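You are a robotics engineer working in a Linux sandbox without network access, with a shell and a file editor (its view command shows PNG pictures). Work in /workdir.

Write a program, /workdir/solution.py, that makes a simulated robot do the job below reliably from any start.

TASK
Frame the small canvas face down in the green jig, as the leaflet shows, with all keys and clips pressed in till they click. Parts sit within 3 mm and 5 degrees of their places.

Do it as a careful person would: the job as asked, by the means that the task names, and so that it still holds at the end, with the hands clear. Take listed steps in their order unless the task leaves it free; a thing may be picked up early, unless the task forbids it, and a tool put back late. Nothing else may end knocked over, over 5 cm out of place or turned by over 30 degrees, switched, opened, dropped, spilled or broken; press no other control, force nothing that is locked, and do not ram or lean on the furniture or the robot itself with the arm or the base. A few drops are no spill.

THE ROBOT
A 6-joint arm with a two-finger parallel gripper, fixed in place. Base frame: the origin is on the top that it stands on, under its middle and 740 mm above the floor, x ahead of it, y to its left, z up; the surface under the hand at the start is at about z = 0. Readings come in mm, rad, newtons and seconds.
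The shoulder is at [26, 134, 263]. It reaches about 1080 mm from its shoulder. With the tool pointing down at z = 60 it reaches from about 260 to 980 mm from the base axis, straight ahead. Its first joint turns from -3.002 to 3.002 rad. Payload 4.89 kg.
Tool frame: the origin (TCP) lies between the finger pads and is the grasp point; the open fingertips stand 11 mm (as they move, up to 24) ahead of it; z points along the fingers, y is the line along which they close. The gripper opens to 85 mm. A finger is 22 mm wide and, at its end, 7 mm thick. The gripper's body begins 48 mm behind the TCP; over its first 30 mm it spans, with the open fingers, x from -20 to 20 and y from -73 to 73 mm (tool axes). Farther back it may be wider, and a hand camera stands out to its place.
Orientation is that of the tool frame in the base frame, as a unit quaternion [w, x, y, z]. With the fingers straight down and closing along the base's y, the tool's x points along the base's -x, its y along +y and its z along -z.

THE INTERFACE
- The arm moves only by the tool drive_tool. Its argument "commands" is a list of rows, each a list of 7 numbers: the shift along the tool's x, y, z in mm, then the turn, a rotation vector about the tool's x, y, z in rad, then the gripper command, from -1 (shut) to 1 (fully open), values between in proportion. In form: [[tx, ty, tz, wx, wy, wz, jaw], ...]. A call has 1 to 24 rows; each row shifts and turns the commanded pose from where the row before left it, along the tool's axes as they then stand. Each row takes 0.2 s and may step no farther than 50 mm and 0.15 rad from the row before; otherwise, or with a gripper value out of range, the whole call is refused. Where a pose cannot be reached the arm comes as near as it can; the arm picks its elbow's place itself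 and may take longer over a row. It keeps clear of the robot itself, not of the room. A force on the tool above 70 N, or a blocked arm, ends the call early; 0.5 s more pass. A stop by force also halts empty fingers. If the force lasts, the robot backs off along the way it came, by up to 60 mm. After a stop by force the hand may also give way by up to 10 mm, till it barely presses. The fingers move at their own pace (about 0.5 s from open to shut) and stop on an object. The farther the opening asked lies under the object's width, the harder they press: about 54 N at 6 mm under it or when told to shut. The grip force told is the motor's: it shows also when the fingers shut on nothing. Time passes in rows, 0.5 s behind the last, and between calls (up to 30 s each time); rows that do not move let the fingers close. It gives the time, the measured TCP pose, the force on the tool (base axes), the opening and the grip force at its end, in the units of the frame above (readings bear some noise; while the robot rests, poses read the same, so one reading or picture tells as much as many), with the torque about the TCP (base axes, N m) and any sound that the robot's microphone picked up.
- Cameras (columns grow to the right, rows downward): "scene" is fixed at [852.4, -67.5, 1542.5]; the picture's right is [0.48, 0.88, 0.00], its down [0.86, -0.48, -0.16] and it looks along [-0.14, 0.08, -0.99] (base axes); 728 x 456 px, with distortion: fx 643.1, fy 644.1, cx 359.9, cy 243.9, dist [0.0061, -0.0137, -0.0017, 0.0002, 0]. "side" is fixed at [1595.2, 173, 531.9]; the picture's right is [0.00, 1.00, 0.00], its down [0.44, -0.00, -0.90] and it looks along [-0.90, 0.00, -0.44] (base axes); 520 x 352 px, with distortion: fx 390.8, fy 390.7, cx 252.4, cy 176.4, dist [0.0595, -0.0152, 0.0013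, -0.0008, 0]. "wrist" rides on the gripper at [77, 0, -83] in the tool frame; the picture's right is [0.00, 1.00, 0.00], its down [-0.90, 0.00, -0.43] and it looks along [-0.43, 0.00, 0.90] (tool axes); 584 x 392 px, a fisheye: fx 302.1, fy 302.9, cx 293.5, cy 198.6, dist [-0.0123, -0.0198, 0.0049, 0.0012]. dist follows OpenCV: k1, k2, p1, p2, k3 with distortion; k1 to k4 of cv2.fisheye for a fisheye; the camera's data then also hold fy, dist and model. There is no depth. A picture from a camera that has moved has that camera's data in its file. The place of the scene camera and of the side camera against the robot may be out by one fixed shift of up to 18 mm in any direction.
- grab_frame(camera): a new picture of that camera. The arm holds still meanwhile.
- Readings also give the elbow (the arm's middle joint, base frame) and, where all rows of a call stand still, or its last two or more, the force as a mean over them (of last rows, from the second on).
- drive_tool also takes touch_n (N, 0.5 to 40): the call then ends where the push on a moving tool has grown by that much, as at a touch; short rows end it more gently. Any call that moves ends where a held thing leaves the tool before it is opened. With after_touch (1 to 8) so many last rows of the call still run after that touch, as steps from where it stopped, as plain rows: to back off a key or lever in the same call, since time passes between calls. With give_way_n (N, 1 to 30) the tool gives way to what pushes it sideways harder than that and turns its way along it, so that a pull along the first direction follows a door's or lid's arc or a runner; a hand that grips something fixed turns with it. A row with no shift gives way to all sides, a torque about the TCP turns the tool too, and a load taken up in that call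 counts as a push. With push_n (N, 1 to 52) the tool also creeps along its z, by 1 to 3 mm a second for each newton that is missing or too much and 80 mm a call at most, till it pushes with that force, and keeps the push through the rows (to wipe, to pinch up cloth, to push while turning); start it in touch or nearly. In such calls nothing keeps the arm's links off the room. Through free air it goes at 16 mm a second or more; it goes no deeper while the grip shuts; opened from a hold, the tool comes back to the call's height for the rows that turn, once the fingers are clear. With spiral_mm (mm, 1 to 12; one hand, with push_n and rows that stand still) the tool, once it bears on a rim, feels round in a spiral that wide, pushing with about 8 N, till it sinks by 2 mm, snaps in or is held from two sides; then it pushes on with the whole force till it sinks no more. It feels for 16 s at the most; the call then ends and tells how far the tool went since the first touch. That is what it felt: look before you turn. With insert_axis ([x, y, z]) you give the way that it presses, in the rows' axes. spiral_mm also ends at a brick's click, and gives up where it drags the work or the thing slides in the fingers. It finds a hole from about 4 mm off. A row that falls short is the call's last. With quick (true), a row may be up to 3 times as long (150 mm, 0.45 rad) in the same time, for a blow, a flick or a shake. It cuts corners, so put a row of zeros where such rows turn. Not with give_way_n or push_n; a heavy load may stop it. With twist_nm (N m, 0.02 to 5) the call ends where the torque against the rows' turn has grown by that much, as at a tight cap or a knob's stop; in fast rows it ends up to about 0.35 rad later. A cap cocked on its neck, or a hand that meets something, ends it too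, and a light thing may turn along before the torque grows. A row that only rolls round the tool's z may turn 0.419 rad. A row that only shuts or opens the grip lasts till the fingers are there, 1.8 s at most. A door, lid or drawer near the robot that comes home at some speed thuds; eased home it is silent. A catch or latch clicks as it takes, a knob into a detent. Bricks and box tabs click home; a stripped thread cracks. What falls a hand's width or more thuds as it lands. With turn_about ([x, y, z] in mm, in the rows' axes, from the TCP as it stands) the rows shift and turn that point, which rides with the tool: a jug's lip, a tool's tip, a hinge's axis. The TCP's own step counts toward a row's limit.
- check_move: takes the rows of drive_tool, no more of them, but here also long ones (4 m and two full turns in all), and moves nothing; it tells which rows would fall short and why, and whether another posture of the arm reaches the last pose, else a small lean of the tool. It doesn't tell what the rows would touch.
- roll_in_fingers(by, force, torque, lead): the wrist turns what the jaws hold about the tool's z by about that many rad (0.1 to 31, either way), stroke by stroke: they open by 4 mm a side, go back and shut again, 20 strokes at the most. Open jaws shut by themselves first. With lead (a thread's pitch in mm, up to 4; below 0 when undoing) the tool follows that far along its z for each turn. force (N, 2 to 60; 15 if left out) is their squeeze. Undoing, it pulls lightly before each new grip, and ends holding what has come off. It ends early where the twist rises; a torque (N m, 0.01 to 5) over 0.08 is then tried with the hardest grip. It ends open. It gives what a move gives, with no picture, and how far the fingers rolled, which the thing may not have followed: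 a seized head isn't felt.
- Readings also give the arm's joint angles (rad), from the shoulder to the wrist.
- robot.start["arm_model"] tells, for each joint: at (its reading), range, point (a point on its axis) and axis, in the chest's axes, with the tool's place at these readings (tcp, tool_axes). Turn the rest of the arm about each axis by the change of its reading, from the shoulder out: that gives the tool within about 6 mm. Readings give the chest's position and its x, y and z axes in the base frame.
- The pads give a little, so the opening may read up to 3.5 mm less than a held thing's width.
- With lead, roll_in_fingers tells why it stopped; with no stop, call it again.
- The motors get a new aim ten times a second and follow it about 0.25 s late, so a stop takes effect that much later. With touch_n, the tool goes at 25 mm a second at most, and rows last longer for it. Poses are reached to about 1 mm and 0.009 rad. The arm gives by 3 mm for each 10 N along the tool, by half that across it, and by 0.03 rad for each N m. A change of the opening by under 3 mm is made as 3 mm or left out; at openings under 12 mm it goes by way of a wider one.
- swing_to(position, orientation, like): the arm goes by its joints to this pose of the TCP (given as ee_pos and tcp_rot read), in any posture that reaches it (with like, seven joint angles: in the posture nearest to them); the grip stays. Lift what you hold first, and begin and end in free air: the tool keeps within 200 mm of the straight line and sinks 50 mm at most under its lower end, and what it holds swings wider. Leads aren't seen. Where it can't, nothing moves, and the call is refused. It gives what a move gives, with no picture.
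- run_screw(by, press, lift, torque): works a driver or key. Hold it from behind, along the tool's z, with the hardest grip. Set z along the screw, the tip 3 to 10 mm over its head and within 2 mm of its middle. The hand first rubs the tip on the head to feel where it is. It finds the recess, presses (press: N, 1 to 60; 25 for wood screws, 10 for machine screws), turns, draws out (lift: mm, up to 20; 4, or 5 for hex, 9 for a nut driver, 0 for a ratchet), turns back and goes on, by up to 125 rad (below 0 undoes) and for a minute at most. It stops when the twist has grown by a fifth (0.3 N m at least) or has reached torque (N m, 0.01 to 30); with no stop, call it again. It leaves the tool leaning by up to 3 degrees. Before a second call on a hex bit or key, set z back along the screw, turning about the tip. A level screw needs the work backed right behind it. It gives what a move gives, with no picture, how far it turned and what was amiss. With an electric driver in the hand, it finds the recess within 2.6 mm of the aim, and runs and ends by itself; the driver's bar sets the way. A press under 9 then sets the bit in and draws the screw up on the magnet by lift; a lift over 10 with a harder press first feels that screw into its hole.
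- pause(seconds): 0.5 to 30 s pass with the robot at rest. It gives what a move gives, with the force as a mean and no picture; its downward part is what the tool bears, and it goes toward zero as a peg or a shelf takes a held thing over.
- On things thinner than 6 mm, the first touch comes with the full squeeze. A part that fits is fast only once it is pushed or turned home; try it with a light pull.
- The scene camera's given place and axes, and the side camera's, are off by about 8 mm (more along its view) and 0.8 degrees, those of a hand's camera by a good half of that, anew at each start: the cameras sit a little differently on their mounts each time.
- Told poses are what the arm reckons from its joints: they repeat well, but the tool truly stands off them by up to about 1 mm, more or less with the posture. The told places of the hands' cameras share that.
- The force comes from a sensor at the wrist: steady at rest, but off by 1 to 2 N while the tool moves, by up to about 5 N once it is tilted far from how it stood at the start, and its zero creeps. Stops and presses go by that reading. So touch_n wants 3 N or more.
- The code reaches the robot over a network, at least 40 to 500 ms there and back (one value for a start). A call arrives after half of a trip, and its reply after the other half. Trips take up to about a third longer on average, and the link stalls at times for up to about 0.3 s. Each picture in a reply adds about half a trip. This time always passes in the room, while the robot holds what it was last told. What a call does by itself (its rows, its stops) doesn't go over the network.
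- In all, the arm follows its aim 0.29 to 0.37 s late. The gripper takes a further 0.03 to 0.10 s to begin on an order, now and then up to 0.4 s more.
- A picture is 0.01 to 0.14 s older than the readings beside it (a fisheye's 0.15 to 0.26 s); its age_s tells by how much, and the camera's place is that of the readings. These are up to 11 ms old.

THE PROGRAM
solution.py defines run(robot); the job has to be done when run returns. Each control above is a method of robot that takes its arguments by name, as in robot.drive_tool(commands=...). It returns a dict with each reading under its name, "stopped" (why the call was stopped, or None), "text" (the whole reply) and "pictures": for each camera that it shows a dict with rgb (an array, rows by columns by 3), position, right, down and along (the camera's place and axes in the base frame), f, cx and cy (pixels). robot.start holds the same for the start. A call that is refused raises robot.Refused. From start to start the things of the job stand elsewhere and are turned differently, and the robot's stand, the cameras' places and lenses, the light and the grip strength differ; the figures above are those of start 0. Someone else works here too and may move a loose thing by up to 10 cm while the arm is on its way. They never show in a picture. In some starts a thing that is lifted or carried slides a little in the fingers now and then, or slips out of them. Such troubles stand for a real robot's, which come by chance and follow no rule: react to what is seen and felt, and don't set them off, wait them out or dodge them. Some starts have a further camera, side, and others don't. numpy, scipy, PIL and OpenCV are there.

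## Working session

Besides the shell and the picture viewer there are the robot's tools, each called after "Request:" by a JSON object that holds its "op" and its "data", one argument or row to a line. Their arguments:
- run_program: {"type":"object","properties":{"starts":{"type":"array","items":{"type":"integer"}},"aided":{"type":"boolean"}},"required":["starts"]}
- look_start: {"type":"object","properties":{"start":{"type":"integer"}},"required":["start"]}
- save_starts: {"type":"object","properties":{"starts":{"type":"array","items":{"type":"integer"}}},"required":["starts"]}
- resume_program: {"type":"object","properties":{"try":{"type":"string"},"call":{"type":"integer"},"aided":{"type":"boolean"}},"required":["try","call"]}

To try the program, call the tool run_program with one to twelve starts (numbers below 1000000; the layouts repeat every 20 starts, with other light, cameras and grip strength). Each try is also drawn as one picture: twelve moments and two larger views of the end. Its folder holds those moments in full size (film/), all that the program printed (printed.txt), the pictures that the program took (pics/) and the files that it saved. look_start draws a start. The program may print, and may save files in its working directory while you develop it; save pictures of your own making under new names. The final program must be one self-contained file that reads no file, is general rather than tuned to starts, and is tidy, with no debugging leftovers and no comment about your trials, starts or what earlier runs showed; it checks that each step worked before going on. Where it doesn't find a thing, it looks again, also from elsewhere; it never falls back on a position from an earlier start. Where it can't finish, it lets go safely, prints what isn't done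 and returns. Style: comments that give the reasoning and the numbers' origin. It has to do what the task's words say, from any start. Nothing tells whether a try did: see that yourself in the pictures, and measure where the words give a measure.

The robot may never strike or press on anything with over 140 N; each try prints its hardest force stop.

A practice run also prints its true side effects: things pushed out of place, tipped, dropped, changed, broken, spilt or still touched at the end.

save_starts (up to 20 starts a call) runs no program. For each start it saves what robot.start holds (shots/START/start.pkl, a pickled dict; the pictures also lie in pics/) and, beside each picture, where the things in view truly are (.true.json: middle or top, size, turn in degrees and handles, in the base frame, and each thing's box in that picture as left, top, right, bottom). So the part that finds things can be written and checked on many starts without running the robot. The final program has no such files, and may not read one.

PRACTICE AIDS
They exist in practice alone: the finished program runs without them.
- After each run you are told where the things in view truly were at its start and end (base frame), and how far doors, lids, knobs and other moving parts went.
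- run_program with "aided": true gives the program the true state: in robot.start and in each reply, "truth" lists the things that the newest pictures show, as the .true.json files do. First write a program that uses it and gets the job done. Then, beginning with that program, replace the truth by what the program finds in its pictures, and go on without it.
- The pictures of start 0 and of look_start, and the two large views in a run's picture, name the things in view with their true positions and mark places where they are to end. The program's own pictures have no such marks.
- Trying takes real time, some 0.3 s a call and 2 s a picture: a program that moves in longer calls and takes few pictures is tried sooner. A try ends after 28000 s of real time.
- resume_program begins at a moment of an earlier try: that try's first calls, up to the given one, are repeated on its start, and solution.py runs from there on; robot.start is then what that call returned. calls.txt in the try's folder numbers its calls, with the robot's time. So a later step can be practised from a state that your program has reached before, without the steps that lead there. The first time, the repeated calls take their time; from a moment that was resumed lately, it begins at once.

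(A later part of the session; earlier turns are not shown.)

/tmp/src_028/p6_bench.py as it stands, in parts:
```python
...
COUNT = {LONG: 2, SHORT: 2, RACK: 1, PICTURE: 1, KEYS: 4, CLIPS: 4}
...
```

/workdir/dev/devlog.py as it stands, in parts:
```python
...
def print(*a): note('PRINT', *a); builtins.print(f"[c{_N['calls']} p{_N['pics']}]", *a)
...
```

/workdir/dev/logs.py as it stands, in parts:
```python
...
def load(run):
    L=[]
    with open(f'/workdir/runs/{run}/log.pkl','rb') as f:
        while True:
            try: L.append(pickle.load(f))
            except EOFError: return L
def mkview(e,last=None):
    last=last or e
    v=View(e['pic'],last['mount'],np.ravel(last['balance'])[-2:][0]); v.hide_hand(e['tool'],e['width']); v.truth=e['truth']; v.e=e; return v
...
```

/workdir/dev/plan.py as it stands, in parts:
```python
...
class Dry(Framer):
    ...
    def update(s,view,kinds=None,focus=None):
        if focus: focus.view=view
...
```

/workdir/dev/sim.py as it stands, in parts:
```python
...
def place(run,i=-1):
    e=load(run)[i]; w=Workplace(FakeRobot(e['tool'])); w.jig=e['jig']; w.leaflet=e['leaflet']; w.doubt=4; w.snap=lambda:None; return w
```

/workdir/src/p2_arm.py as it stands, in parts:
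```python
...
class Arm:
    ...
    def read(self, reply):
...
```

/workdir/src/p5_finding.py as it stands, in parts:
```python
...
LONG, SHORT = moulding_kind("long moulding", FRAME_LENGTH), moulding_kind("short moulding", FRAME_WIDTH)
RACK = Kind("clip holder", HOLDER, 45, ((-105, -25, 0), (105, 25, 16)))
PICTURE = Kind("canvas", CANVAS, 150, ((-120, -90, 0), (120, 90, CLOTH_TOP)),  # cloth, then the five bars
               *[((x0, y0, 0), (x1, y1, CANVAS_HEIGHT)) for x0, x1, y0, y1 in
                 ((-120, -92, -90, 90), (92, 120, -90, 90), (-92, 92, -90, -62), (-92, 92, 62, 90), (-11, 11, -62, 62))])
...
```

```bash
cd /workdir; cat src/p9*
```

```text
# ----------------------------------------------------------------------------------------
# The job, in the leaflet's order: long mouldings, short ones, keys, canvas, clips
# ----------------------------------------------------------------------------------------

TRIES = 12  # for each part
FORCES = (8, 14, 20, 27, 35, 43, 50)  # N; push fits take up to 45


class Seat:
    """Where a part belongs, in the axes of the jig or of the frame."""

    def __init__(self, kind, pose):
        self.kind, self.pose = kind, pose
        self.part, self.done, self.tries = None, False, 0

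    def vacate(self):
        self.part.placed = False
        self.part.failures += 0.5
        self.part, self.done = None, False


def all_seats():
    x, y = (FRAME_LENGTH - MOULDING_WIDTH) / 2, (FRAME_WIDTH - MOULDING_WIDTH) / 2  # the middle lines
    sides = [turn(z=rad(angle)) @ shift(y=-off) for angle, off in ((180, y), (0, y), (90, x), (-90, x))]
    seats = [Seat(kind, raised(side, PLATE_TOP)) for kind, side in zip((LONG, LONG, SHORT, SHORT), sides)]
    seats += [Seat(KEYS, level((x * i, y * j, FRAME_TOP - KEY_HEIGHT / 2), -i * j * rad(45)))
              for i, j in ((1, 1), (-1, -1), (1, -1), (-1, 1))]
    seats += [Seat(PICTURE, shift(z=PLATE_TOP + LIP_HEIGHT))]
    return seats + [Seat(CLIPS, side @ level((0, HOLE_OFFSET, FRAME_TOP), rad(90))) for side in sides]


class Framer(Handler):
    def __init__(self, robot):
        super().__init__(robot)
        self.seats = all_seats()
        self.frame = None  # once laid, it has 0.8 mm of play each way in the jig

    def place_of(self, seat):
        return (self.jig if seat.kind in (LONG, SHORT) else self.frame) @ seat.pose

    # ---- getting a part into the hand

    def goals(self, seat):
        """Where a part may be let go. Keys and canvas fit either way round, and a clip can be
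        turned once it is in its hole. A key is held by its upper half, so it goes half in."""
        turns = {KEYS: (0, 180), PICTURE: (0, 180), CLIPS: sorted(range(-165, 181, 15), key=abs)}
        place = raised(self.place_of(seat), {KEYS: KEY_HEIGHT / 2 + 1, CLIPS: 1.0}.get(seat.kind, 0))
        return [place @ turn(z=rad(angle)) for angle in turns.get(seat.kind, [0])]

    def plan_fitting(self, part, seat, boxes):
        grasps = self.reachable(part, grasps_of(part, *FITTING_FACES[part.kind]), boxes)
        return self.plan(part, grasps, self.goals(seat), boxes)

    def seat_holds(self, pose, seat, boxes):
        """The holds that a part lying this way up offers and that have room at the seat."""
        grasps = grasps_of(Thing(seat.kind, pose, 1.0, None), *FITTING_FACES[seat.kind])
        return [g for g, gap in zip(grasps, self.hold_room(self.goals(seat), grasps, boxes).max(0)) if gap > LEAST_ROOM]

    def plan_two_goes(self, part, seat, boxes):
        """A plan to lay the part where it can then be taken as the seat needs it, even if it
        comes to lie a little askew. Failing that, any open spot is a step forward."""
        def handy(spots):
            holds = self.seat_holds(spots[0], seat, boxes)
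            turned = [[moved(turn(z=angle) @ spot, spot[:3, 3]) for spot in spots] for angle in (-0.12, 0.12)]
            room = np.min([self.hold_room(poses, holds, boxes).max(1, initial=0) for poses in turned], 0)
            return [spot for spot, gap in zip(spots, room) if gap > LEAST_ROOM]

        plan = self.plan_aside(part, boxes, pick=handy)
        if plan or not self.seat_is_open(part, seat, boxes):
            return plan
        return self.plan_aside(part, boxes, pick=lambda spots: [s for s in spots if distance(s, part.pose) > 50])

    def seat_is_open(self, part, seat, boxes):
        return bool(self.seat_holds(righted(part.pose, HANDY_WAYS_UP[part.kind][0]), seat, boxes))

    def frame_in_reach(self, boxes):
        """Whether an upright hand has room over each corner and side of the frame."""
        return all(self.room([hand_pose(apply(self.jig, (x, y, 95)), yaw) for yaw in np.radians(range(0, 360, 45))],
                             46, boxes, 5).max() > 5 for x, y in lattice([-138, 0, 138], [-108, 108]))

    def make_way(self, part, seat):
        """Moves whatever keeps the hand from a part: a neighbour, else the leaflet."""
        def possible(boxes):
            return self.can_take(part, boxes) and self.seat_is_open(part, seat, boxes)

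        around = [Box(pose, (-60, -60, -60), (60, 60, 60), 60) for pose in (part.pose, self.place_of(seat))]
        near = sorted((thing for thing in self.in_the_way(around) if thing is not part and thing.failures < 2),
                      key=lambda thing: min(box.gap(thing.points()).min() for box in part.boxes()))
        for thing in near:
            if possible(self.boxes(part, thing)) and self.plan_aside(thing, self.boxes(thing), around):
                return self.set_aside(thing, around)
        if possible(self.boxes(part, leaflet=False)):
            return self.shift_leaflet(self.leaflet_places(), lambda b: self.frame_in_reach(b) and possible(b), part)
        if near and possible(self.boxes(part, *near, leaflet=False)):
            return self.set_aside(near[0], around)
        part.failures += 1
        raise Failed(f"a {part.kind.name} cannot be taken where it lies")

    def fetch(self, seat):
        """Takes a part with a hold that suits the seat, and returns the pose it is to get."""
        def promise(part):
            plan = self.plan_fitting(part, seat, self.boxes(part))
            return min(part.match, 0.8) + 0.02 * part.sure - 0.1 * part.failures + (0.03 * (1 + plan.worth) if plan else 0)

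        for _ in range(5):
            self.search(seat.kind)
            room = [Box(self.place_of(seat), low, high, 5) for low, high in seat.kind.boxes]
            strays = sorted(self.in_the_way(room), key=lambda thing: thing.kind is seat.kind)
            if strays and strays[0].kind is not seat.kind:
                self.set_aside(strays[0])
                continue
            part = strays[0] if strays else max(self.loose(seat.kind), key=promise)
            self.inspect(part)
            plan = self.plan_fitting(part, seat, self.boxes(part))
            if plan:
                self.take(part, plan.grasp)
                return plan.goal
            plan = self.plan_two_goes(part, seat, self.boxes(part))
            if plan:
                self.take(part, plan.grasp)
                self.set_down(plan.goal)
            else:
                self.make_way(part, seat)
        raise Failed(f"no {seat.kind.name} could be taken as it is needed")

    # ---- putting parts in; each is true if the part is down in its place

    def height_over(self, goal):
        return self.held_pose[2, 3] - goal[2, 3]

    def lay_moulding(self, goal):
        """The blocks leave 0.8 mm at each end, so the moulding is led along what is there."""
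        def at(along, inward, up, tilt=0.0):
            return goal @ shift(along, inward, up) @ turn(y=rad(tilt))

        if any(seat.part and seat.kind is not self.held.kind for seat in self.seats[:4]):
            # Down to just over the blocks outside its place, in against the mitres, then down.
            self.bring(at(0, -3, 31))
            self.poise(at(0, -3, 28))
            if self.guide(at(0, -3, 13), 3, touch_n=4) and self.height_over(goal) > 16:
                return False
            self.guide(at(0, 0.8, 13), 1)
            self.guide(at(0, 0.8, 0), 2, touch_n=12)
            if self.height_over(goal) > 3:
                return False
            self.guide(at(0, 0, 0), 2)
        else:
            # One end dips in and bears on its block; then the other end clears the block there.
            self.bring(at(-5, 2, 35, 3.5))
            self.poise(at(-5, 2, 30, 3.5))
            if self.guide(at(-5, 2, 13, 3.5), 3, touch_n=4) and self.height_over(goal) > 16:
                return False
            self.guide(at(1, 2, 13, 3.5), 1)
            self.guide(at(1.8, 2, 1), 2)
            if self.height_over(goal) > 3.5:
                return False
            self.guide(at(0, -1.2, 0.5), 1)
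            self.guide(at(0, -0.5, 0), 1)
        return True

    def sink(self, goal, start, end, enough, force):
        """Lowers the held part from `start` to `end` mm over its goal. If it bears on a rim
        while more than `enough` too high, it feels round for the opening."""
        self.poise(raised(goal, start))
        unloaded = self.arm.force[2]  # the sensor is off by up to 5 N with the hand tilted far
        self.guide(raised(goal, end), 1.2, touch_n=4)
        if self.height_over(goal) > enough:
            self.arm.push(max(force + unloaded, 2.0), spiral=4)
        self.feel_hold()
        return self.height_over(goal) <= enough

    def set_key(self, goal):
        """With the key 25 mm over the slot the camera sees both, so that its own error drops out."""
        self.bring(raised(goal, KEY_HEIGHT / 2 + 24))
        slot, share, _ = fit_outline(SLOT, raised(goal, -1), [self.snap()], (1, 1, 0, 0, 0, 0.01), (2.5, 2, 1.5))
        return self.sink(raised(slot, 1) if share > 0.5 else goal, KEY_HEIGHT / 2 + 6, 0.5, 4, 10)

    def lay_canvas(self, goal):
        self.bring(raised(goal, CANVAS_HEIGHT + 10))
        return self.sink(goal, CANVAS_HEIGHT + 4, -1, 4, 8)

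    def stand_clip(self, goal):
        """The pin has 0.4 mm of play. Between the fingers the camera sees both hole and knob."""
        self.bring(raised(goal, PIN_LENGTH + 14))
        view, across = self.snap(), self.arm.pose[:3, 1]
        hole, share, _ = fit_outline(HOLE, raised(goal, -1), [view], (1.5, 1.5, 0, 0, 0, 0), (2.5, 2, 1.5))
        off = knob_offset(view, apply(self.held_pose, KNOB_TOP * UP), across) * across
        return self.sink(shift(*-off) @ raised(hole, 1) if share > 0.7 else goal, PIN_LENGTH + 3, 1.5, 4, 7)

    # ---- finishing and checking

    def check_frame(self, seat=None):
        """Looks whether each moulding that was laid lies in its place, and where the frame is."""
        self.arm.grip(85)
        view = self.look(apply(self.jig, (0, 0, FRAME_TOP)), 310)
        keyed = any(seat.part for seat in self.seats if seat.kind is KEYS)
        amiss = []
        for seat in [seat for seat in self.seats[:4] if seat.part and not keyed]:
            place = self.place_of(seat)
            pose, share, _ = fit_outline(seat.kind.look, place, [view], (2, 2, 0, 0, 0, 0.01), (4, 3, 2, 1.5))
            seat.part.pose = pose
            if share < 0.45 or distance(pose, place) > 2.5 or norm(turn_between(pose, place)) > rad(1):
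                amiss.append(seat.kind.name)
                seat.vacate()
        self.update(view)
        if amiss:
            raise Failed(f"a {amiss[0]} does not lie in its place")
        if all(seat.part for seat in self.seats[:4]):
            self.frame, _, _ = fit_outline(FRAME, self.jig, [view], (0.8, 0.8, 0, 0, 0, 0.004), (3, 2, 1.5))

    def press(self, top):
        """Presses on a point with the shut fingertips, harder step by step, till a click is
        heard. Returns whether it was, and how far above the point the fingertips ended."""
        arm = self.arm
        arm.grip(0)
        tools = np.array([hand_pose(top + finger_reach(0) * UP, yaw) for yaw in np.radians(range(0, 360, 15))])
        room = self.room(raised(tools, 3), 0, self.boxes())
        tool = tools[np.argmin([norm(turn_between(arm.aim, tool)) + 9 * (gap <= 0) for tool, gap in zip(tools, room)])]
        self.travel(raised(tool, 18))
        arm.settle(raised(tool, 18), 0.5)
        before = arm.clicks
        arm.nudge(-18 * UP, 2.5, touch_n=4)
        for force in FORCES:
            # What stands high is cocked or beside its place, and only gets a light push.
            if arm.clicks > before or force > 15 and arm.pose[2, 3] > tool[2, 3] + 4:
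                break
            arm.push(force)
        height = arm.pose[2, 3] - tool[2, 3]
        arm.nudge((20 + GIVE * max(arm.force[2], 0)) * UP, 8)
        return arm.clicks > before, height

    def press_key(self, seat):
        top = apply(self.place_of(seat), KEY_HEIGHT / 2 * UP)
        clicked, height = self.press(top)
        if clicked and height < 2:
            return
        self.arm.grip(85)
        view = self.look(top, 160)
        _, share, _ = fit_outline(KEY_FACE, self.place_of(seat), [view], (1, 1, 0, 0, 0, 0.02), (2.5, 2, 1.5))
        if share < 0.5 or height > 4:
            seat.vacate()
            self.update(view, [KEYS])
            raise Failed("a key is not in its slot")
        if height > 0.3:  # flush after the hardest push, it has clicked before or unheard
            raise Failed("a key did not click")

    def check_canvas(self, seat):
        self.arm.grip(85)
        place = self.place_of(seat)
        view = self.look(place[:3, 3], 300)
        pose, share, _ = fit_outline(CANVAS, place, [view], (2, 2, 3, 0.03, 0.03, 0.01), (4, 3, 2, 1.5))
        if share < 0.6 or distance(pose, place) > 3 or norm(turn_between(pose, place)) > rad(1.5):
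            seat.vacate()
            self.update(view)
            raise Failed("the canvas does not lie in the frame")

    def turn_clip(self, seat, heading):
        """Takes the standing clip by its knob, the fingertips above its tab, and turns it."""
        part, place, arm = seat.part, raised(self.place_of(seat), 1), self.arm
        part.pose = level(place[:3, 3], heading)
        grasps = [Grasp(hand_pose((3 + finger_reach(KNOB_WIDTH)) * UP, yaw), 26, KNOB_WIDTH, 1.0)
                  for yaw in np.radians(range(0, 360, 30))]
        plan = self.plan(part, self.reachable(part, grasps, self.boxes(part)), [place], self.boxes(part))
        if not plan:
            raise Failed("there is no room to turn a clip")
        arm.grip(plan.grasp.opening)
        self.travel(raised(part.pose @ plan.grasp.tool, self.hover_height(part, plan.grasp)))
        self.close_on(part, plan.grasp)
        try:
            arm.follow(glide(arm.aim, place @ inv(part.pose) @ arm.aim, finger_points(KNOB_WIDTH), 5, 0.12))
        finally:
            self.let_go()

    def press_clip(self, seat):
        """The tab is turned over the canvas first, for a clip that has clicked is fast."""
        place = self.place_of(seat)
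        for _ in range(4):
            view = self.look(place[:3, 3], 150)
            heading, clearness = tab_heading(view, place[:3, 3])
            if clearness < 1.3:
                seat.vacate()
                self.update(view, [CLIPS])
                raise Failed("a clip does not stand in its hole")
            if norm(turn_between(level(UP, heading), place)) < rad(2.5):
                break
            self.turn_clip(seat, heading)
        else:
            raise Failed("a clip's tab does not point inward")
        seat.part.pose = place
        clicked, height = self.press(place[:3, 3] + KNOB_TOP * UP)
        if not clicked and not -2 < height < 0:  # before the click it stands a millimetre higher
            raise Failed("a clip did not click")

    def fill(self, seat):
        put_in, finish = {LONG: (self.lay_moulding, self.check_frame), SHORT: (self.lay_moulding, self.check_frame),
                          KEYS: (self.set_key, self.press_key), PICTURE: (self.lay_canvas, self.check_canvas),
                          CLIPS: (self.stand_clip, self.press_clip)}[seat.kind]
        if not seat.part:
            if seat.kind is PICTURE:
                self.check_frame()  # the keys have drawn the frame together
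            goal = self.fetch(seat)
            for _ in range(2):
                if put_in(goal):
                    break
                self.arm.nudge(15 * UP, 5)
            else:
                raise Failed(f"a {seat.kind.name} did not go into its place")
            seat.part, self.held.placed = self.held, True
            self.let_go()
            seat.part.pose = moved(goal, self.place_of(seat)[:3, 3])
        finish(seat)
        seat.done = True

    # ---- the whole job

    def set_up(self):
        self.calibrate(self.get_bearings())
        self.leaflet_home = self.leaflet
        self.survey(RIGHT_SIDE)

    def free_shoulder(self):
        """The leaflet may stand so near the robot that the arm cannot swing to the mouldings."""
        hands = np.array([hand_pose(apply(self.jig, (x, y, 100)), 0) for x, y in ((-500, -80), (-400, 120))])
        needed = np.nanmin(posture(hands)[0][:, 0])
        if self.swing_range(self.boxes())[0] > needed:
            self.shift_leaflet(self.leaflet_places(), lambda b: self.swing_range(b)[0] < needed and self.frame_in_reach(b))

    def put_leaflet_back(self):
        if distance(self.leaflet, self.leaflet_home) > 15:
            self.shift_leaflet(self.leaflet_home[None], lambda boxes: True)

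    def persist(self, step, tries):
        """Repeats a step till it works, with the hand made free between the tries."""
        trouble = None
        for _ in range(tries):
            try:
                if trouble:
                    self.recover(trouble)
                return step()
            except Failed as failure:
                trouble = str(failure)
                print("trying again:", trouble)
        raise Failed(trouble)

    def next_part(self):
        seat = next(seat for seat in self.seats if not seat.done)
        seat.tries += 1
        if seat.tries <= TRIES:
            self.fill(seat)

    def assemble(self):
        self.persist(self.set_up, 3)
        self.persist(self.free_shoulder, 4)
        self.survey(LEFT_SIDE)
        while not all(seat.done for seat in self.seats):
            self.persist(self.next_part, TRIES)
            if any(seat.tries > TRIES for seat in self.seats):
                raise Failed("a part keeps coming out of its place")

    def withdraw(self):
        """Leaves the hand empty, open and well above the work."""
        arm = self.arm
        if self.held:
            try:
                self.recover("")
            except Failed:
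                if self.held:  # straight down onto whatever is there, so that it does not fall
                    arm.nudge(-self.held_pose[2, 3] * UP, 3, touch_n=4)
                    self.let_go()
        self.back_off()
        if self.leaflet_home is not None:
            try:
                self.persist(self.put_leaflet_back, 4)
            except Failed:
                print("not done: the leaflet is not back in its place")
            arm.grip(85)
            self.look(self.jig[:3, 3], 360)


def run(robot):
    framer = Framer(robot)
    try:
        framer.assemble()
    except Failed as trouble:
        print("giving up:", trouble)
    try:
        framer.withdraw()
    except Failed as trouble:
        print("the hand stays where it is:", trouble)
    missing = [seat.kind.name for seat in framer.seats if not seat.done]
    print("not done: " + ", ".join(missing) if missing else "the canvas is framed")
```

```bash
cd /workdir; cat src/p1* src/p2*
```

```text
import math
from collections import namedtuple
from functools import lru_cache

import cv2
import numpy as np
from scipy.ndimage import map_coordinates
from scipy.spatial.transform import Rotation

rad = math.radians
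inv = np.linalg.inv
norm = np.linalg.norm
X, Y, Z = np.eye(3)
UP = Z


class Failed(Exception):
    """A step did not work; the part is looked for anew and the step is tried again."""


# ----------------------------------------------------------------------------------------
# Poses: 4 x 4 matrices, in mm and rad
# ----------------------------------------------------------------------------------------

def shift(x=0.0, y=0.0, z=0.0):
    pose = np.eye(4)
    pose[:3, 3] = x, y, z
    return pose


def turn(x=0.0, y=0.0, z=0.0):
    pose = np.eye(4)
    pose[:3, :3] = cv2.Rodrigues(np.array([x, y, z], float))[0]
    return pose


def level(point, yaw):
    return shift(*point) @ turn(z=yaw)


def moved(pose, point):
    """The same attitude at another point."""
    return shift(*(point - pose[:3, 3])) @ pose


def raised(pose, height):
    return shift(z=height) @ pose


def apply(pose, points):
    return np.asarray(points, float) @ pose[:3, :3].T + pose[:3, 3]


def yaw_of(pose):
    return math.atan2(pose[1, 0], pose[0, 0])


def turn_between(a, b):
    """Rotation vector, in base axes, that takes attitude a to attitude b."""
    return Rotation.from_matrix(b[:3, :3] @ a[:3, :3].T).as_rotvec()


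def righted(pose, up):
    """The nearest attitude in which this direction of the pose's own axes points up."""
    attitude = np.eye(4)
    attitude[:3, :3] = Rotation.align_vectors([UP], [pose[:3, :3] @ up])[0].as_matrix() @ pose[:3, :3]
    return attitude


def distance(a, b):
    return norm(a[:3, 3] - b[:3, 3])


def lattice(*axes):
    return np.stack(np.meshgrid(*axes, indexing="ij"), -1).reshape(-1, len(axes)).astype(float)


def line(a, b, step=45.0, angle=0.13):
    """Poses after a, up to b; the defaults keep under the drive's 50 mm and 0.15 rad a row."""
    twist = turn_between(a, b)
    count = max(1, math.ceil(distance(a, b) / step), math.ceil(norm(twist) / angle))
    return np.array([moved(turn(*t * twist) @ a, a[:3, 3] + t * (b[:3, 3] - a[:3, 3]))
                     for t in np.arange(1, count + 1) / count])


class Box:
    """Something the hand must keep clear of."""

    def __init__(self, pose, low, high, margin=0.0):
        self.pose = pose @ shift(*np.add(low, high) / 2)
        self.half = np.subtract(high, low) / 2
        self.margin = margin
        self.extent = np.abs(self.pose[:3, :3]) @ self.half + margin  # along the base axes

    def gap(self, points):
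        """Signed distance of points from the box."""
        d = np.abs((points - self.pose[:3, 3]) @ self.pose[:3, :3]) - self.half
        outside = np.maximum(d, 0)
        return np.sqrt(np.einsum("...i,...i", outside, outside)) + np.minimum(d.max(-1), 0) - self.margin

    def points(self, spacing):
        axes = [np.linspace(-h, h, 1 + math.ceil(2 * h / spacing)) for h in self.half]
        return apply(self.pose, lattice(*axes))


# ----------------------------------------------------------------------------------------
# The arm: where its links go for a tool pose, and driving it
# ----------------------------------------------------------------------------------------

# Link lengths and joint ranges as robot.start["arm_model"] tells them; the ranges are
# taken in by about 0.1 rad, the elbow's by more, as a stretched arm follows badly, and the
# first joint's ends where the shoulder would meet the robot's mast.
SHOULDER = np.array([60.0, 0.0, 263.0])
UPPER_ARM, FOREARM, SIDE_OFFSET, WRIST_LINK, TOOL_LENGTH = 425.0, 392.0, 134.0, 100.0, 242.0
JOINT_LOW = np.array([-1.85, -1.55, 0.22, -1.05, 0.25, -2.85])
JOINT_HIGH = np.array([2.85, 1.85, 2.73, 4.65, 2.89, 2.85])
SHOULDER_OFFSET, SHOULDER_RADIUS, LINK_MARGIN = 138.0, 80.0, 3.0
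WRIST_BALLS = 13  # the last so many of the links' balls
BASE_PLATE = Box(np.eye(4), (-152, -152, 80), (152, 152, 102))  # it overhangs the bench
HAND_CAMERA = np.array([77.0, 0.0, -83.0])
FINGERS_DOWN = turn(y=math.pi)
GIVE = 0.3  # mm a newton, along the tool


def finger_reach(opening):
    """How far the fingertips stand ahead of the TCP; the linkage swings them on an arc."""
    return float(np.interp(opening, [20, 30, 40, 55, 70, 85], [24, 23.3, 22.4, 20.1, 16.3, 11]))


def hand_pose(point, yaw, lean=0.0):
    """Fingers down with the camera looking along yaw; lean tips the fingers that way."""
    return level(point, yaw) @ FINGERS_DOWN @ turn(y=-lean)


def posture(poses):
    """Joint angles (NaN out of reach), and balls [centre, radius] that fill the links."""
    x, y, z, tcp = (poses[:, :3, k] for k in range(4))
    wrist = tcp - TOOL_LENGTH * z
    to = wrist - SHOULDER
    with np.errstate(invalid="ignore"):
        swing = np.arctan2(to[:, 1], to[:, 0]) - np.arcsin(SIDE_OFFSET / norm(to[:, :2], axis=1))
        ahead = np.stack([np.cos(swing), np.sin(swing), 0 * swing], 1)
        left = np.cross(UP, ahead)
        link = np.cross(z, left)
        link /= norm(link, axis=1, keepdims=True)
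        knuckle = wrist - WRIST_LINK * link
        r, h = np.sum((knuckle - SHOULDER) * ahead, 1), knuckle[:, 2] - SHOULDER[2]
        bend = np.arccos((r * r + h * h - UPPER_ARM ** 2 - FOREARM ** 2) / (2 * UPPER_ARM * FOREARM))
        lift = np.arctan2(r, h) - np.arctan2(FOREARM * np.sin(bend), UPPER_ARM + FOREARM * np.cos(bend))
        joints = np.stack([swing, lift, bend, lift + bend + np.arctan2(link[:, 2], np.sum(link * ahead, 1)),
                           np.arccos(np.sum(z * left, 1)),
                           np.arctan2(np.sum(y * link, 1), -np.sum(x * link, 1))], 1)
    upper = UPPER_ARM * (ahead * np.sin(lift)[:, None] + UP * np.cos(lift)[:, None])
    root, elbow = SHOULDER + SHOULDER_OFFSET * left, SHOULDER + upper
    # Housings and tubes as measured on the arm: ends, radius, number of balls.
    tubes = [(root - 80 * left, root - 40 * left, 62, 2), (root, root + upper, SHOULDER_RADIUS, 15),
             (elbow, elbow + 100 * left, 65, 3), (elbow, knuckle - 127 * left, 60, 10),
             (knuckle - 140 * left, knuckle, 50, 5), (knuckle, wrist + 10 * link, 50, 4),
             (wrist - 20 * z, tcp - 150 * z, 44, 4)]
    centres = np.concatenate([a[:, None] + np.linspace(0, 1, n)[:, None] * (b - a)[:, None]
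                              for a, b, _, n in tubes], 1)
    return joints, centres, np.concatenate([[radius] * n for _, _, radius, n in tubes])


def tool_poses(joints):
    """The reverse of posture."""
    swing, lift, bend, pitch, side, roll = joints.T[..., None]
    ahead = np.cos(swing) * X + np.sin(swing) * Y
    left = np.cross(UP, ahead)
    link = ahead * np.cos(pitch - lift - bend) + UP * np.sin(pitch - lift - bend)
    z = np.cos(side) * left + np.sin(side) * np.cross(left, link)
    x = -np.cos(roll) * link - np.sin(roll) * np.cross(z, link)
    tcp = SHOULDER + SIDE_OFFSET * left + WRIST_LINK * link + TOOL_LENGTH * z
    for length, angle in ((UPPER_ARM, lift), (FOREARM, lift + bend)):
        tcp = tcp + length * (ahead * np.sin(angle) + UP * np.cos(angle))
    poses = np.tile(np.eye(4), (len(joints), 1, 1))
    poses[:, :3] = np.stack([x, np.cross(z, x), z, tcp], -1)
    return poses


def glide(a, b, hanging, step, angle):
    """Rows from a to b by the joints, which sends the wrist round the way that its range
    allows. The lowest of the `hanging` points (tool frame) goes from height to height evenly."""
    ends = posture(np.array([a, b]))[0]
    heights = [apply(pose, hanging)[:, 2].min() for pose in (a, b)]

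    def poses(t):
        way = tool_poses(ends[0] + t[:, None] * (ends[1] - ends[0]))
        way[:, 2, 3] = np.interp(t, [0, 1], heights) - (way[:, 2, :3] @ hanging.T).min(1)
        return way

    t = np.linspace(0, 1, 41)
    steps = inv(poses(t[:-1])) @ poses(t[1:])
    turns = Rotation.from_matrix(steps[:, :3, :3]).magnitude()
    rows = np.r_[0, np.cumsum(np.maximum(norm(steps[:, :3, 3], axis=1) / step, turns / angle) + 1e-6)]
    return poses(np.interp(np.linspace(0, rows[-1], math.ceil(rows[-1]) + 1)[1:], rows, t))


def in_range(joints):
    """Swung to the left, the elbow may not go back: the robot's mast stands there."""
    at_mast = (joints[:, 0] > 0.42) & (joints[:, 1] < np.interp(joints[:, 0], [0.9, 1.5], [-0.22, -0.08]))
    return np.all((joints > JOINT_LOW) & (joints < JOINT_HIGH), 1) & ~at_mast


def clear_of_itself(links, centres, radii):
    """check_move wants wrist and hand, given as balls, 95 mm off the upper arm's axis and
    30 mm off the base plate."""
    root, along = links[:, 2, None], (links[:, 16] - links[:, 2])[:, None] / UPPER_ARM
    to = centres - root
    off = norm(to - along * np.sum(to * along, -1, keepdims=True).clip(0, UPPER_ARM), axis=-1)
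    return np.all((off - radii > 95) & (BASE_PLATE.gap(centres) - radii > 30), 1)


def finger_points(opening):
    """Points on both fingers: 22 mm wide, 7 thick at the end and 13 from 5 mm behind it."""
    tip = finger_reach(opening)
    section = [(0, 0), (7, 0), (13, 6), (0, 10), (13, 16), (0, 24), (14, 28), (0, 37), (18, 40)]
    return np.array([(x, side * (opening / 2 + out), tip - back) for side in (-1, 1)
                     for x in (-11, -4, 4, 11) for out, back in section])


def hand_balls(opening):
    """Fingers, collar, linkage, body and camera as balls [centre, radius] in the tool frame."""
    knuckle = 38 + 0.2 * opening
    balls = [(0, side * y, z, r) for side in (-1, 1) for y, z, r in
             ((opening / 2 + 12, finger_reach(opening) - 50, 15), (knuckle, -55, 20), (knuckle - 5, -80, 20))]
    balls += [(0, 0, -65, 24), (0, 0, -100, 38), (0, 0, -130, 40), (-36, 0, -130, 18),
              (45, 0, -110, 25), (82, 0, -98, 30)]
    points = np.vstack([finger_points(opening), circle(0, 0, 54, -82, 16), circle(0, 0, 54, -115, 16)])
    return np.vstack([np.c_[points, np.zeros(len(points))], balls])


class Arm:
    """Drives the tool through absolute poses. Rows are steps from the last commanded pose,
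    so that pose is kept track of in `aim`."""

    def __init__(self, robot):
        self.robot = robot
        self.clicks = 0
        self.read(robot.start)
        self.aim = self.pose
        self.opening = min(self.width, 85.0)

    def read(self, reply):
        w, x, y, z = reply["tcp_rot"]
        self.pose = shift(*reply["ee_pos"])
        self.pose[:3, :3] = Rotation.from_quat([x, y, z, w]).as_matrix()
        self.force = np.array(reply.get("mean force", reply["wrist_force"]), float)
        self.moment = np.array(reply["moment"], float)
        self.width = reply["gripper_width"]
        self.clicks += any(word in str(reply.get("heard")) for word in ("snap", "click"))
        self.stopped = reply["stopped"] or ""

    def rows(self, poses):
        steps = inv(np.concatenate([self.aim[None], poses[:-1]])) @ poses
        turns = Rotation.from_matrix(steps[:, :3, :3]).as_rotvec()
        return np.c_[steps[:, :3, 3], turns, np.full(len(poses), self.opening / 42.5 - 1)].tolist()

    def drive(self, poses, **guard):
        try:
            self.read(self.robot.drive_tool(commands=self.rows(np.asarray(poses)), **guard))
        except self.robot.Refused as refusal:
            raise Failed(f"a move was refused: {refusal}") from None

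    def follow(self, poses, **guard):
        """Drives through the poses. True if a touch that was asked for ended the move."""
        for chunk in np.array_split(np.asarray(poses), math.ceil(len(poses) / 24)):
            self.drive(chunk, **guard)
            self.aim = chunk[-1]
            if "as much as was asked" in self.stopped:
                # A touch leaves the attitude as it was commanded on the way.
                nearest = chunk[norm(chunk[:, :3, 3] - self.pose[:3, 3], axis=1).argmin()]
                self.aim = moved(nearest, self.pose[:3, 3])
                return True
            # Beyond the arm's give, a miss means that a row fell short.
            short = (distance(self.aim, self.pose) > 8 + GIVE * norm(self.force)
                     or norm(turn_between(self.aim, self.pose)) > 0.06)
            if self.stopped or short:
                self.aim = self.pose
                raise Failed(self.stopped.split(".")[0] or "the arm fell short")
        return False

    def move(self, pose, step=45.0, angle=0.13, **guard):
        return self.follow(line(self.aim, pose, step, angle), **guard)

    def nudge(self, offset, step=45.0, **guard):
        return self.move(shift(*offset) @ self.aim, step, **guard)

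    def rest(self, rows=2):
        self.follow([self.aim] * rows)

    def rezero(self):
        """In free air the readings show where the commanded pose is, to the joints' play."""
        if distance(self.aim, self.pose) > 1.2:
            self.aim = moved(self.aim, self.pose[:3, 3])
        if norm(turn_between(self.aim, self.pose)) > 0.01:
            self.aim = moved(self.pose, self.aim[:3, 3])

    def settle(self, pose, tolerance=0.3, step=10.0):
        """Closes the loop on the readings: a single move only gets within about 1 mm."""
        for gain in (1.0, 0.8, 0.8, 0.8, 0.8):
            miss, twist = pose[:3, 3] - self.pose[:3, 3], turn_between(self.pose, pose)
            if norm(miss) < tolerance and norm(twist) < 0.005:
                return
            self.move(moved(turn(*gain * twist) @ self.aim, self.aim[:3, 3] + gain * miss), step, 0.06)

    def grip(self, opening):
        if opening != self.opening:
            self.opening = float(opening)
            self.follow([self.aim])

    def push(self, force, spiral=None):
        """Presses straight down with a force; with a spiral it feels round for a hole first."""
        down = -self.aim[2, :3]
        feel = {"spiral_mm": spiral, "insert_axis": down.tolist()} if spiral else {}
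        self.drive([self.aim] * 3, push_n=force, **feel)
        # After a plain push the command lies deeper than the tool by the arm's give.
        deeper = moved(self.aim, self.pose[:3, 3] - GIVE * self.force[2] * UP)
        self.aim = self.pose if self.stopped or spiral else deeper

    def can_follow(self, poses):
        """Asks the robot whether its own body is in the way."""
        few = np.asarray(poses)[np.unique(np.linspace(0, len(poses) - 1, 24).round().astype(int))]
        try:
            return "short" not in self.robot.check_move(commands=self.rows(few))["text"]
        except self.robot.Refused:
            return False
```

```bash
cd /workdir; cat dev/det.py; echo ------; cat dev/logs.py; echo ------; cat /tmp/c2.py; echo -----; cat dev/sim.py; echo ----; cat dev/devlog.py; ls runs; df -h . | tail -1
```

```text
exec(open('dev/sim.py').read())
from multiprocessing import Pool
RUN={s:f'01{5+(s>7)}_start{s}' for s in range(20) if s!=11}
NAME={'long frame moulding':LONG,'short frame moulding':SHORT,'small canvas':PICTURE,'dovetail key':KEYS,'canvas clip':CLIPS,'clip holder':RACK}
def one(s):
    L=load(RUN[s]); w=place(RUN[s]); last=L[-1]; out=[]; ims=[]; t0=time.time()
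    T={}
    for e in L:
        for t in e['truth']:
            if t['name'] in NAME and not any(norm(np.subtract(t['centre'],k))<15 for k in T): T[tuple(t['centre'])]=t
    for e in L:
        if not e['by'].startswith('look<run'): continue
        v=mkview(e,last); w.update(v,[LONG,SHORT,RACK,PICTURE,KEYS,CLIPS]); im=bgr(v)
        for th in w.things:
            if th.view is v: dots(im,v,apply(th.pose,th.kind.look.corners if th.kind.small else th.kind.look.points),(255,0,255))
        ims.append(label(im,s))
    sheet(ims,2,f'det{s}')
    used=set(); errs=[]
    for th in w.things:
        c=[k for k,t in T.items() if NAME[t['name']] is th.kind and norm(np.subtract(k[:2],th.point[:2]))<14]
        if c: used.add(c[0]); (th.match<.9) and errs.append(f"{th.kind.name[0]}{th.match:.2f}/{norm(np.subtract(c[0][:2],th.point[:2])):.0f}"+('' if th.kind is not KEYS or th.pose[2,2]>.9 else '!')+('' if th.kind is not CLIPS or abs(th.pose[2,1])>.95 else '!'))
        else: th.match>.75 and out.append(f"FALSE {th.kind.name} {th.match:.2f} {apply(inv(w.jig),th.point).round()}")
        if hasattr(th,'colour'): open('/tmp/col.txt','a').write(f"{th.kind.name} {bool(c)} {th.match:.2f} {th.colour[0]} {th.colour[1]} {th.colour[2]}\n")
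    out+=[f"MISS {t['name']} {apply(inv(w.jig),k).round()}" for k,t in T.items() if k not in used]
    return f"{s} ({time.time()-t0:.0f}s) "+' '.join(errs)+' | '+'; '.join(out)
if __name__=='__main__':
    cv2.setNumThreads(1)
    with Pool(2) as p: print('\n'.join(p.map(one,eval(sys.argv[1]) if len(sys.argv)>1 else list(RUN))))
------
exec(open('/workdir/dev/lib.py').read())
import os
def load(run):
    L=[]
    with open(f'/workdir/runs/{run}/log.pkl','rb') as f:
        while True:
            try: L.append(pickle.load(f))
            except EOFError: return L
def mkview(e,last=None):
    last=last or e
    v=View(e['pic'],last['mount'],np.ravel(last['balance'])[-2:][0]); v.hide_hand(e['tool'],e['width']); v.truth=e['truth']; v.e=e; return v
def bgr(v): return v.rgb.clip(0,255).astype(np.uint8)[...,::-1].copy()
def dots(im,v,P,c):
    for p in v.project(np.asarray(P)): cv2.circle(im,tuple(int(x) for x in p.round()),0,c,1)
def sheet(ims,cols,name='a',scale=1):
    ims=list(ims)
    while len(ims)%cols: ims.append(np.zeros_like(ims[0]))
    m=np.vstack([np.hstack(ims[k:k+cols]) for k in range(0,len(ims),cols)])
    cv2.imwrite(f'/workdir/view/{name}.jpg',cv2.resize(m,None,fx=scale,fy=scale,interpolation=cv2.INTER_AREA if scale<1 else cv2.INTER_CUBIC),[1,90])
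def label(im,t): cv2.putText(im,str(t),(5,20),0,0.6,(0,255,255),2); return im
if __name__=='__main__' and len(sys.argv)>1 and sys.argv[0].endswith('logs.py'):
    L=load(sys.argv[1]); idx=eval(sys.argv[2]) if len(sys.argv)>2 else range(len(L))
    sheet([label(bgr(mkview(L[i])),f"{i} {L[i]['by'][:40]}") for i in idx],int(sys.argv[3]) if len(sys.argv)>3 else 4,scale=float(sys.argv[4]) if len(sys.argv)>4 else .7)
------
exec(open('dev/sim.py').read()); exec(open('dev/edge.py').read())
from multiprocessing import Pool
CASES=[('019_start7',73,74,(173,744,17)),('019_start7',87,74,(173,744,17)),('019_start12',112,113,(288,276,47)),('031_start12',1,2,None),('031_start12',1,3,None),('031_start12',4,5,None),('031_start12',5,6,None),('032_start0',1,2,None),('032_start0',1,3,None),('032_start0',5,6,None),('032_start0',5,7,None),('032_start0',9,10,None)]
def one(c):
    run,i,j,P=c; L=load(run); a,b=mkview(L[i]),mkview(L[j]); t0=time.time()
    if P is None: P=min((t['centre'] for t in a.truth if t['name']=='canvas clip'),key=lambda p:norm(a.project(np.array(p))-a.project(apply(a.e['tool'],HAND_CAMERA+160*SIGHT))))
    P=np.array(P,float); tr=min(a.truth,key=lambda t:norm(t['centre']-P))
    fits=fit_two(CLIP,P+[4,-3,5],[a,b],CLIP.attitudes+ALL)
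    pose,m=fits[0]
    other=[f for f in fits if norm(turn_between(f[0],pose))>.5]
    print(c[:3],f"{time.time()-t0:.0f}s m {m:.2f} n {sum(f[1]>m-.03 for f in fits)} other {other[0][1] if other else 0:.2f}",(apply(pose,CLIP.middle)-P).round(1),round(math.degrees(math.acos(pose[2,2]))),tr['tilt'],flush=True)
    return [overlay(v,CLIP,pose,P,f"{m:.2f}") for v in (a,b)]
cv2.setNumThreads(1)
with Pool(2) as p: sheet(sum(p.map(one,CASES),[]),8)
-----
# kinematic stand-in for planning tests
exec(open('/workdir/dev/logs.py').read().split("if __name__")[0])
class FakeRobot:
    class Refused(Exception): pass
    def __init__(s,T): s.T=T.copy(); s.w=85.; s.t=0; s.start=s.reply()
    def reply(s):
        x,y,z,w=Rotation.from_matrix(s.T[:3,:3]).as_quat()
        return dict(tcp_rot=[w,x,y,z],ee_pos=s.T[:3,3].tolist(),wrist_force=[0,0,0],moment=[0,0,0],gripper_width=s.w,stopped=None,text='')
    def drive_tool(s,commands,**k):
        for r in commands: s.T=s.T@shift(*r[:3])@turn(*r[3:6]); s.w=(r[6]+1)*42.5; s.t+=.2
        s.t+=.9; return s.reply()
    def check_move(s,commands): return dict(text='')
def place(run,i=-1):
    e=load(run)[i]; w=Workplace(FakeRobot(e['tool'])); w.jig=e['jig']; w.leaflet=e['leaflet']; w.doubt=4; w.snap=lambda:None; return w
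----


import pickle, time, inspect as _inspect, functools, builtins
np.set_printoptions(precision=2, suppress=True, linewidth=200)
_T = open('trace.txt', 'w'); _N = dict(pics=0, calls=0, t=0.0, depth=0)
def note(*a): builtins.print(f"{_N['calls']:4d} {_N['t']:6.0f} p{_N['pics']:<3d}" + ' ' * _N['depth'], *a, file=_T, flush=True)
def print(*a): note('PRINT', *a); builtins.print(f"[c{_N['calls']} p{_N['pics']}]", *a)
class _Robot:
    def __init__(s, r): s.r = r; s.start = r.start; s.Refused = r.Refused
    def __getattr__(s, name):
        def call(**k):
            o = getattr(s.r, name)(**k); _N['calls'] += 1; _N['t'] = o.get('time_s', _N['t'])
            if name == 'drive_tool' and (o.get('stopped') or o.get('heard')):
                note('  >', o.get('heard') or '', (o.get('stopped') or '')[:75], np.array(o['ee_pos']), np.array(o['wrist_force']))
            if name == 'check_move' and 'short' in o['text']: note('  > check', o['text'][:150])
            return o
        return call
def snap(self):
    self.arm.rest(1)
    o = self.robot.grab_frame(camera="wrist"); pic = o["pictures"]["wrist"]
    view = View(pic, self.mount, self.gain); view.hide_hand(self.arm.pose, self.arm.width)
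    view.truth = self.truth = o.get('truth'); view.index = _N['pics']; _N['pics'] += 1
    with open('log.pkl', 'ab') as f:
        pickle.dump(dict(pic=pic, tool=self.arm.pose, width=self.arm.width, mount=self.mount, balance=self.gain, truth=view.truth, jig=self.jig, leaflet=self.leaflet,
            by='<'.join(s.function for s in _inspect.stack(0)[1:9] if s.function != 'traced'), held=self.held and (self.held.kind.name, self.grasp), call=_N['calls'],
            frame=getattr(self, 'frame', None), home=self.leaflet_home, things=[(t.kind.name, t.pose, t.placed, t.match) for t in self.things]), f)
    return view
Workplace.snap = snap
def _d(self, x):
    if isinstance(x, Thing): return f"<{x.kind.name} {apply(inv(self.jig), x.point).round()} m{x.match:.2f} f{x.failures}>"
    if isinstance(x, Seat): return f"<seat {x.kind.name} {x.pose[:2, 3].round()}>"
    if isinstance(x, Grasp): return f"<g o{x.opening} w{x.worth:.2f}>"
    if isinstance(x, np.ndarray) and x.shape == (4, 4): return f"{apply(inv(self.jig), x[:3, 3]).round(1)}/{math.degrees(yaw_of(inv(self.jig) @ x)):.1f}"
    if isinstance(x, (bool, float, np.bool_, str)): return str(x)[:6]
    if isinstance(x, tuple): return ' '.join(_d(self, y) for y in x)
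    return ''
def trace(name):
    f = getattr(Framer, name)
    def traced(self, *a, **k):
        note(name, *[_d(self, x) for x in a]); _N['depth'] += 1
        try: r = f(self, *a, **k)
        finally: _N['depth'] -= 1
        if name in ('lay_moulding', 'sink', 'close_on', 'press'): note(' =', _d(self, r), _d(self, self.held_pose) if self.held else '', 'F', self.arm.force, 'M', self.arm.moment, 'w', self.arm.width)
        return r
    setattr(Framer, name, traced)
for _n in 'fill take close_on set_down set_aside make_way shift_leaflet slide_leaflet recover lay_moulding sink press turn_clip search_near drag'.split():
    if hasattr(Framer, _n): trace(_n)
_fo, _fs, _th, _ch = fit_outline, fit_solid, tab_heading, Handler.bring
def _diff(a, b): d = inv(a) @ b; return np.r_[d[:3, 3], np.degrees(turn_between(np.eye(4), d))].round(1)
def fit_outline(o, pose, *a, **k):
    r = _fo(o, pose, *a, **k); by = _inspect.stack(0)[1].function
    if by not in ('find_large', 'find_jig'): note(' fit', by, f"{r[1]:.2f}", _diff(pose, r[0]))
    return r
def fit_solid(o, pose, *a, **k):
    r = _fs(o, pose, *a, **k); by = _inspect.stack(0)[1].function
    if by not in ('search_solid', '<listcomp>'): note(' fit', by, f"{r[1]:.2f}", _diff(pose, r[0]))
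    return r
def tab_heading(view, hole):
    r = _th(view, hole); note(' tab', f"{math.degrees(r[0]):.1f} {r[1]:.2f}", [(t['centre'], t['yaw'] + 90, t['tilt']) for t in view.truth or [] if t['name'] == 'canvas clip' and norm(t['centre'] - hole) < 30]); return r
def bring(self, pose):
    _ch(self, pose); p = apply(self.held_pose, self.held.kind.middle)
    if 'truth' not in self.robot.start: return
    if self.held.kind.small: return
    for t in self.truth or []:
        if norm(t['centre'] - p) < 20: note(' held: truth - est', (t['centre'] - p).round(1), 'yaw', t['yaw'], round(math.degrees(yaw_of(self.held_pose)), 1), 'tilt', t['tilt'])
Handler.bring = bring
_run = run
def run(robot):
    t = time.time(); c = time.process_time(); _run(_Robot(robot)); print(f"robot {_N['t']:.0f} s, real {time.time() - t:.0f} s, cpu {time.process_time() - c:.0f} s")
002_start1
003_start0
004_start0
005_start0
006_start0
007_start1
008_start5
009_start5
010_start5
011_start2
012_start1
012_start2
013_start2
014_start5
015_start0
015_start1
015_start2
015_start3
015_start4
015_start5
015_start6
015_start7
016_start10
016_start12
016_start13
016_start14
016_start15
016_start16
016_start17
016_start18
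016_start19
016_start8
016_start9
017_start10
017_start19
018_start1
019_start0
019_start12
019_start7
020_start12
021_start12
022_start12
023_start12
024_start12
025_start12
026_start12
027_start12
028_start12
029_start12
030_start12
031_start12
032_start0
/dev/vda        252G  3.0G   79G   4% /
```

```bash
cd /workdir; cat dev/lib.py | head -20; cat > /tmp/b0.py <<'E'
exec(open('dev/sim.py').read())
import collections
for run in ['017_start10','019_start7','019_start12','031_start12','032_start0','015_start3']:
    L=load(run); print(run,len(L),collections.Counter('<'.join(e['by'].split('<')[:2]) for e in L).most_common(9))
print([t for t in load('031_start12')[1]['truth'] if 'clip' in t['name']][:2])
print(load('031_start12')[1].keys())
E
python /tmp/b0.py
```

```text
import glob,sys,pickle,time
for f in sorted(glob.glob('/workdir/src/p*.py')): exec(compile(open(f).read(),f,'exec'))
np.set_printoptions(precision=2, suppress=True, linewidth=170)
017_start10 179 [('look<survey', 83), ('look<inspect', 25), ('take<fetch', 20), ('look_round<get_bearings', 9), ('look<search_near', 8), ('look<calibrate', 7), ('look<press_clip', 6), ('look<check_frame', 5), ('bring<lay_moulding', 4)]
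019_start7 134 [('look<survey', 31), ('look<inspect', 29), ('take<fetch', 16), ('look<search_near', 13), ('look<calibrate', 7), ('look<press_clip', 7), ('bring<bring', 6), ('look<check_frame', 5), ('bring<set_key', 4)]
019_start12 150 [('look<inspect', 35), ('take<fetch', 25), ('look<survey', 21), ('look<search_near', 12), ('look<calibrate', 7), ('bring<stand_clip', 7), ('look<press_clip', 7), ('look_round<get_bearings', 6), ('bring<bring', 5)]
031_start12 7 [('look<run', 7)]
032_start0 13 [('look<run', 13)]
015_start3 16 [('look<calibrate', 7), ('look_round<get_bearings', 6), ('look<run', 3)]
[{'name': 'canvas clip', 'centre': [127.0, 443.0, 7.0], 'size': [14.0, 34.0, 22.0], 'yaw': 154.0, 'tilt': 90, 'foot_top_z': [0.0, 14.0]}, {'name': 'canvas clip', 'centre': [58.0, 892.0, 7.0], 'size': [14.0, 34.0, 22.0], 'yaw': 76.0, 'tilt': 90, 'foot_top_z': [0.0, 14.0]}]
dict_keys(['pic', 'tool', 'width', 'mount', 'balance', 'truth', 'jig', 'leaflet', 'by', 'held', 'call', 'frame', 'home', 'things'])
```

```bash
cd /workdir; export OMP_NUM_THREADS=1 OPENBLAS_NUM_THREADS=1; cat > dev/clipset.py <<'E'
# collects views for the clip benchmark
exec(open('dev/sim.py').read())
KIND={k.name:k for k in COUNT}
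out=[]
for run in [f'01{5+(s>7)}_start{s}' for s in range(20) if s!=11]+['017_start10','017_start19','019_start0','019_start7','019_start12','031_start12','032_start0']:
    L=load(run); n=0; old=run[:3] in('015','016'); w=place(run)
    for i,e in enumerate(L):
        by=e['by']
        if not any(by.startswith('look<'+k) for k in ('run','survey','inspect','search_near','check_frame','size_up')): continue
        if by.startswith('look<survey'):
            n+=1
            if n>7 and n%5: continue
        v=mkview(e,L[-1] if old else e)
        if old: w.update(v,[LONG,SHORT,RACK,PICTURE]); things=[(t.kind.name,t.pose,t.placed,t.match) for t in w.things]; e=dict(e,mount=L[-1]['mount'],balance=L[-1]['balance'],jig=L[-1]['jig'],leaflet=L[-1]['leaflet'],things=things)
        if not any(t['name']=='canvas clip' for t in e['truth']) and i%3: continue
        if by.startswith('look<inspect') and run[:3] in('017','019') and i<40 and i%2: continue
        out.append(dict(e,run=run,i=i))
print(len(out)); pickle.dump(out,open('/tmp/clipset.pkl','wb'))
E
time python dev/clipset.py
```

```text
347
real	1m24.434s
user	1m22.737s
sys	0m1.514s
```

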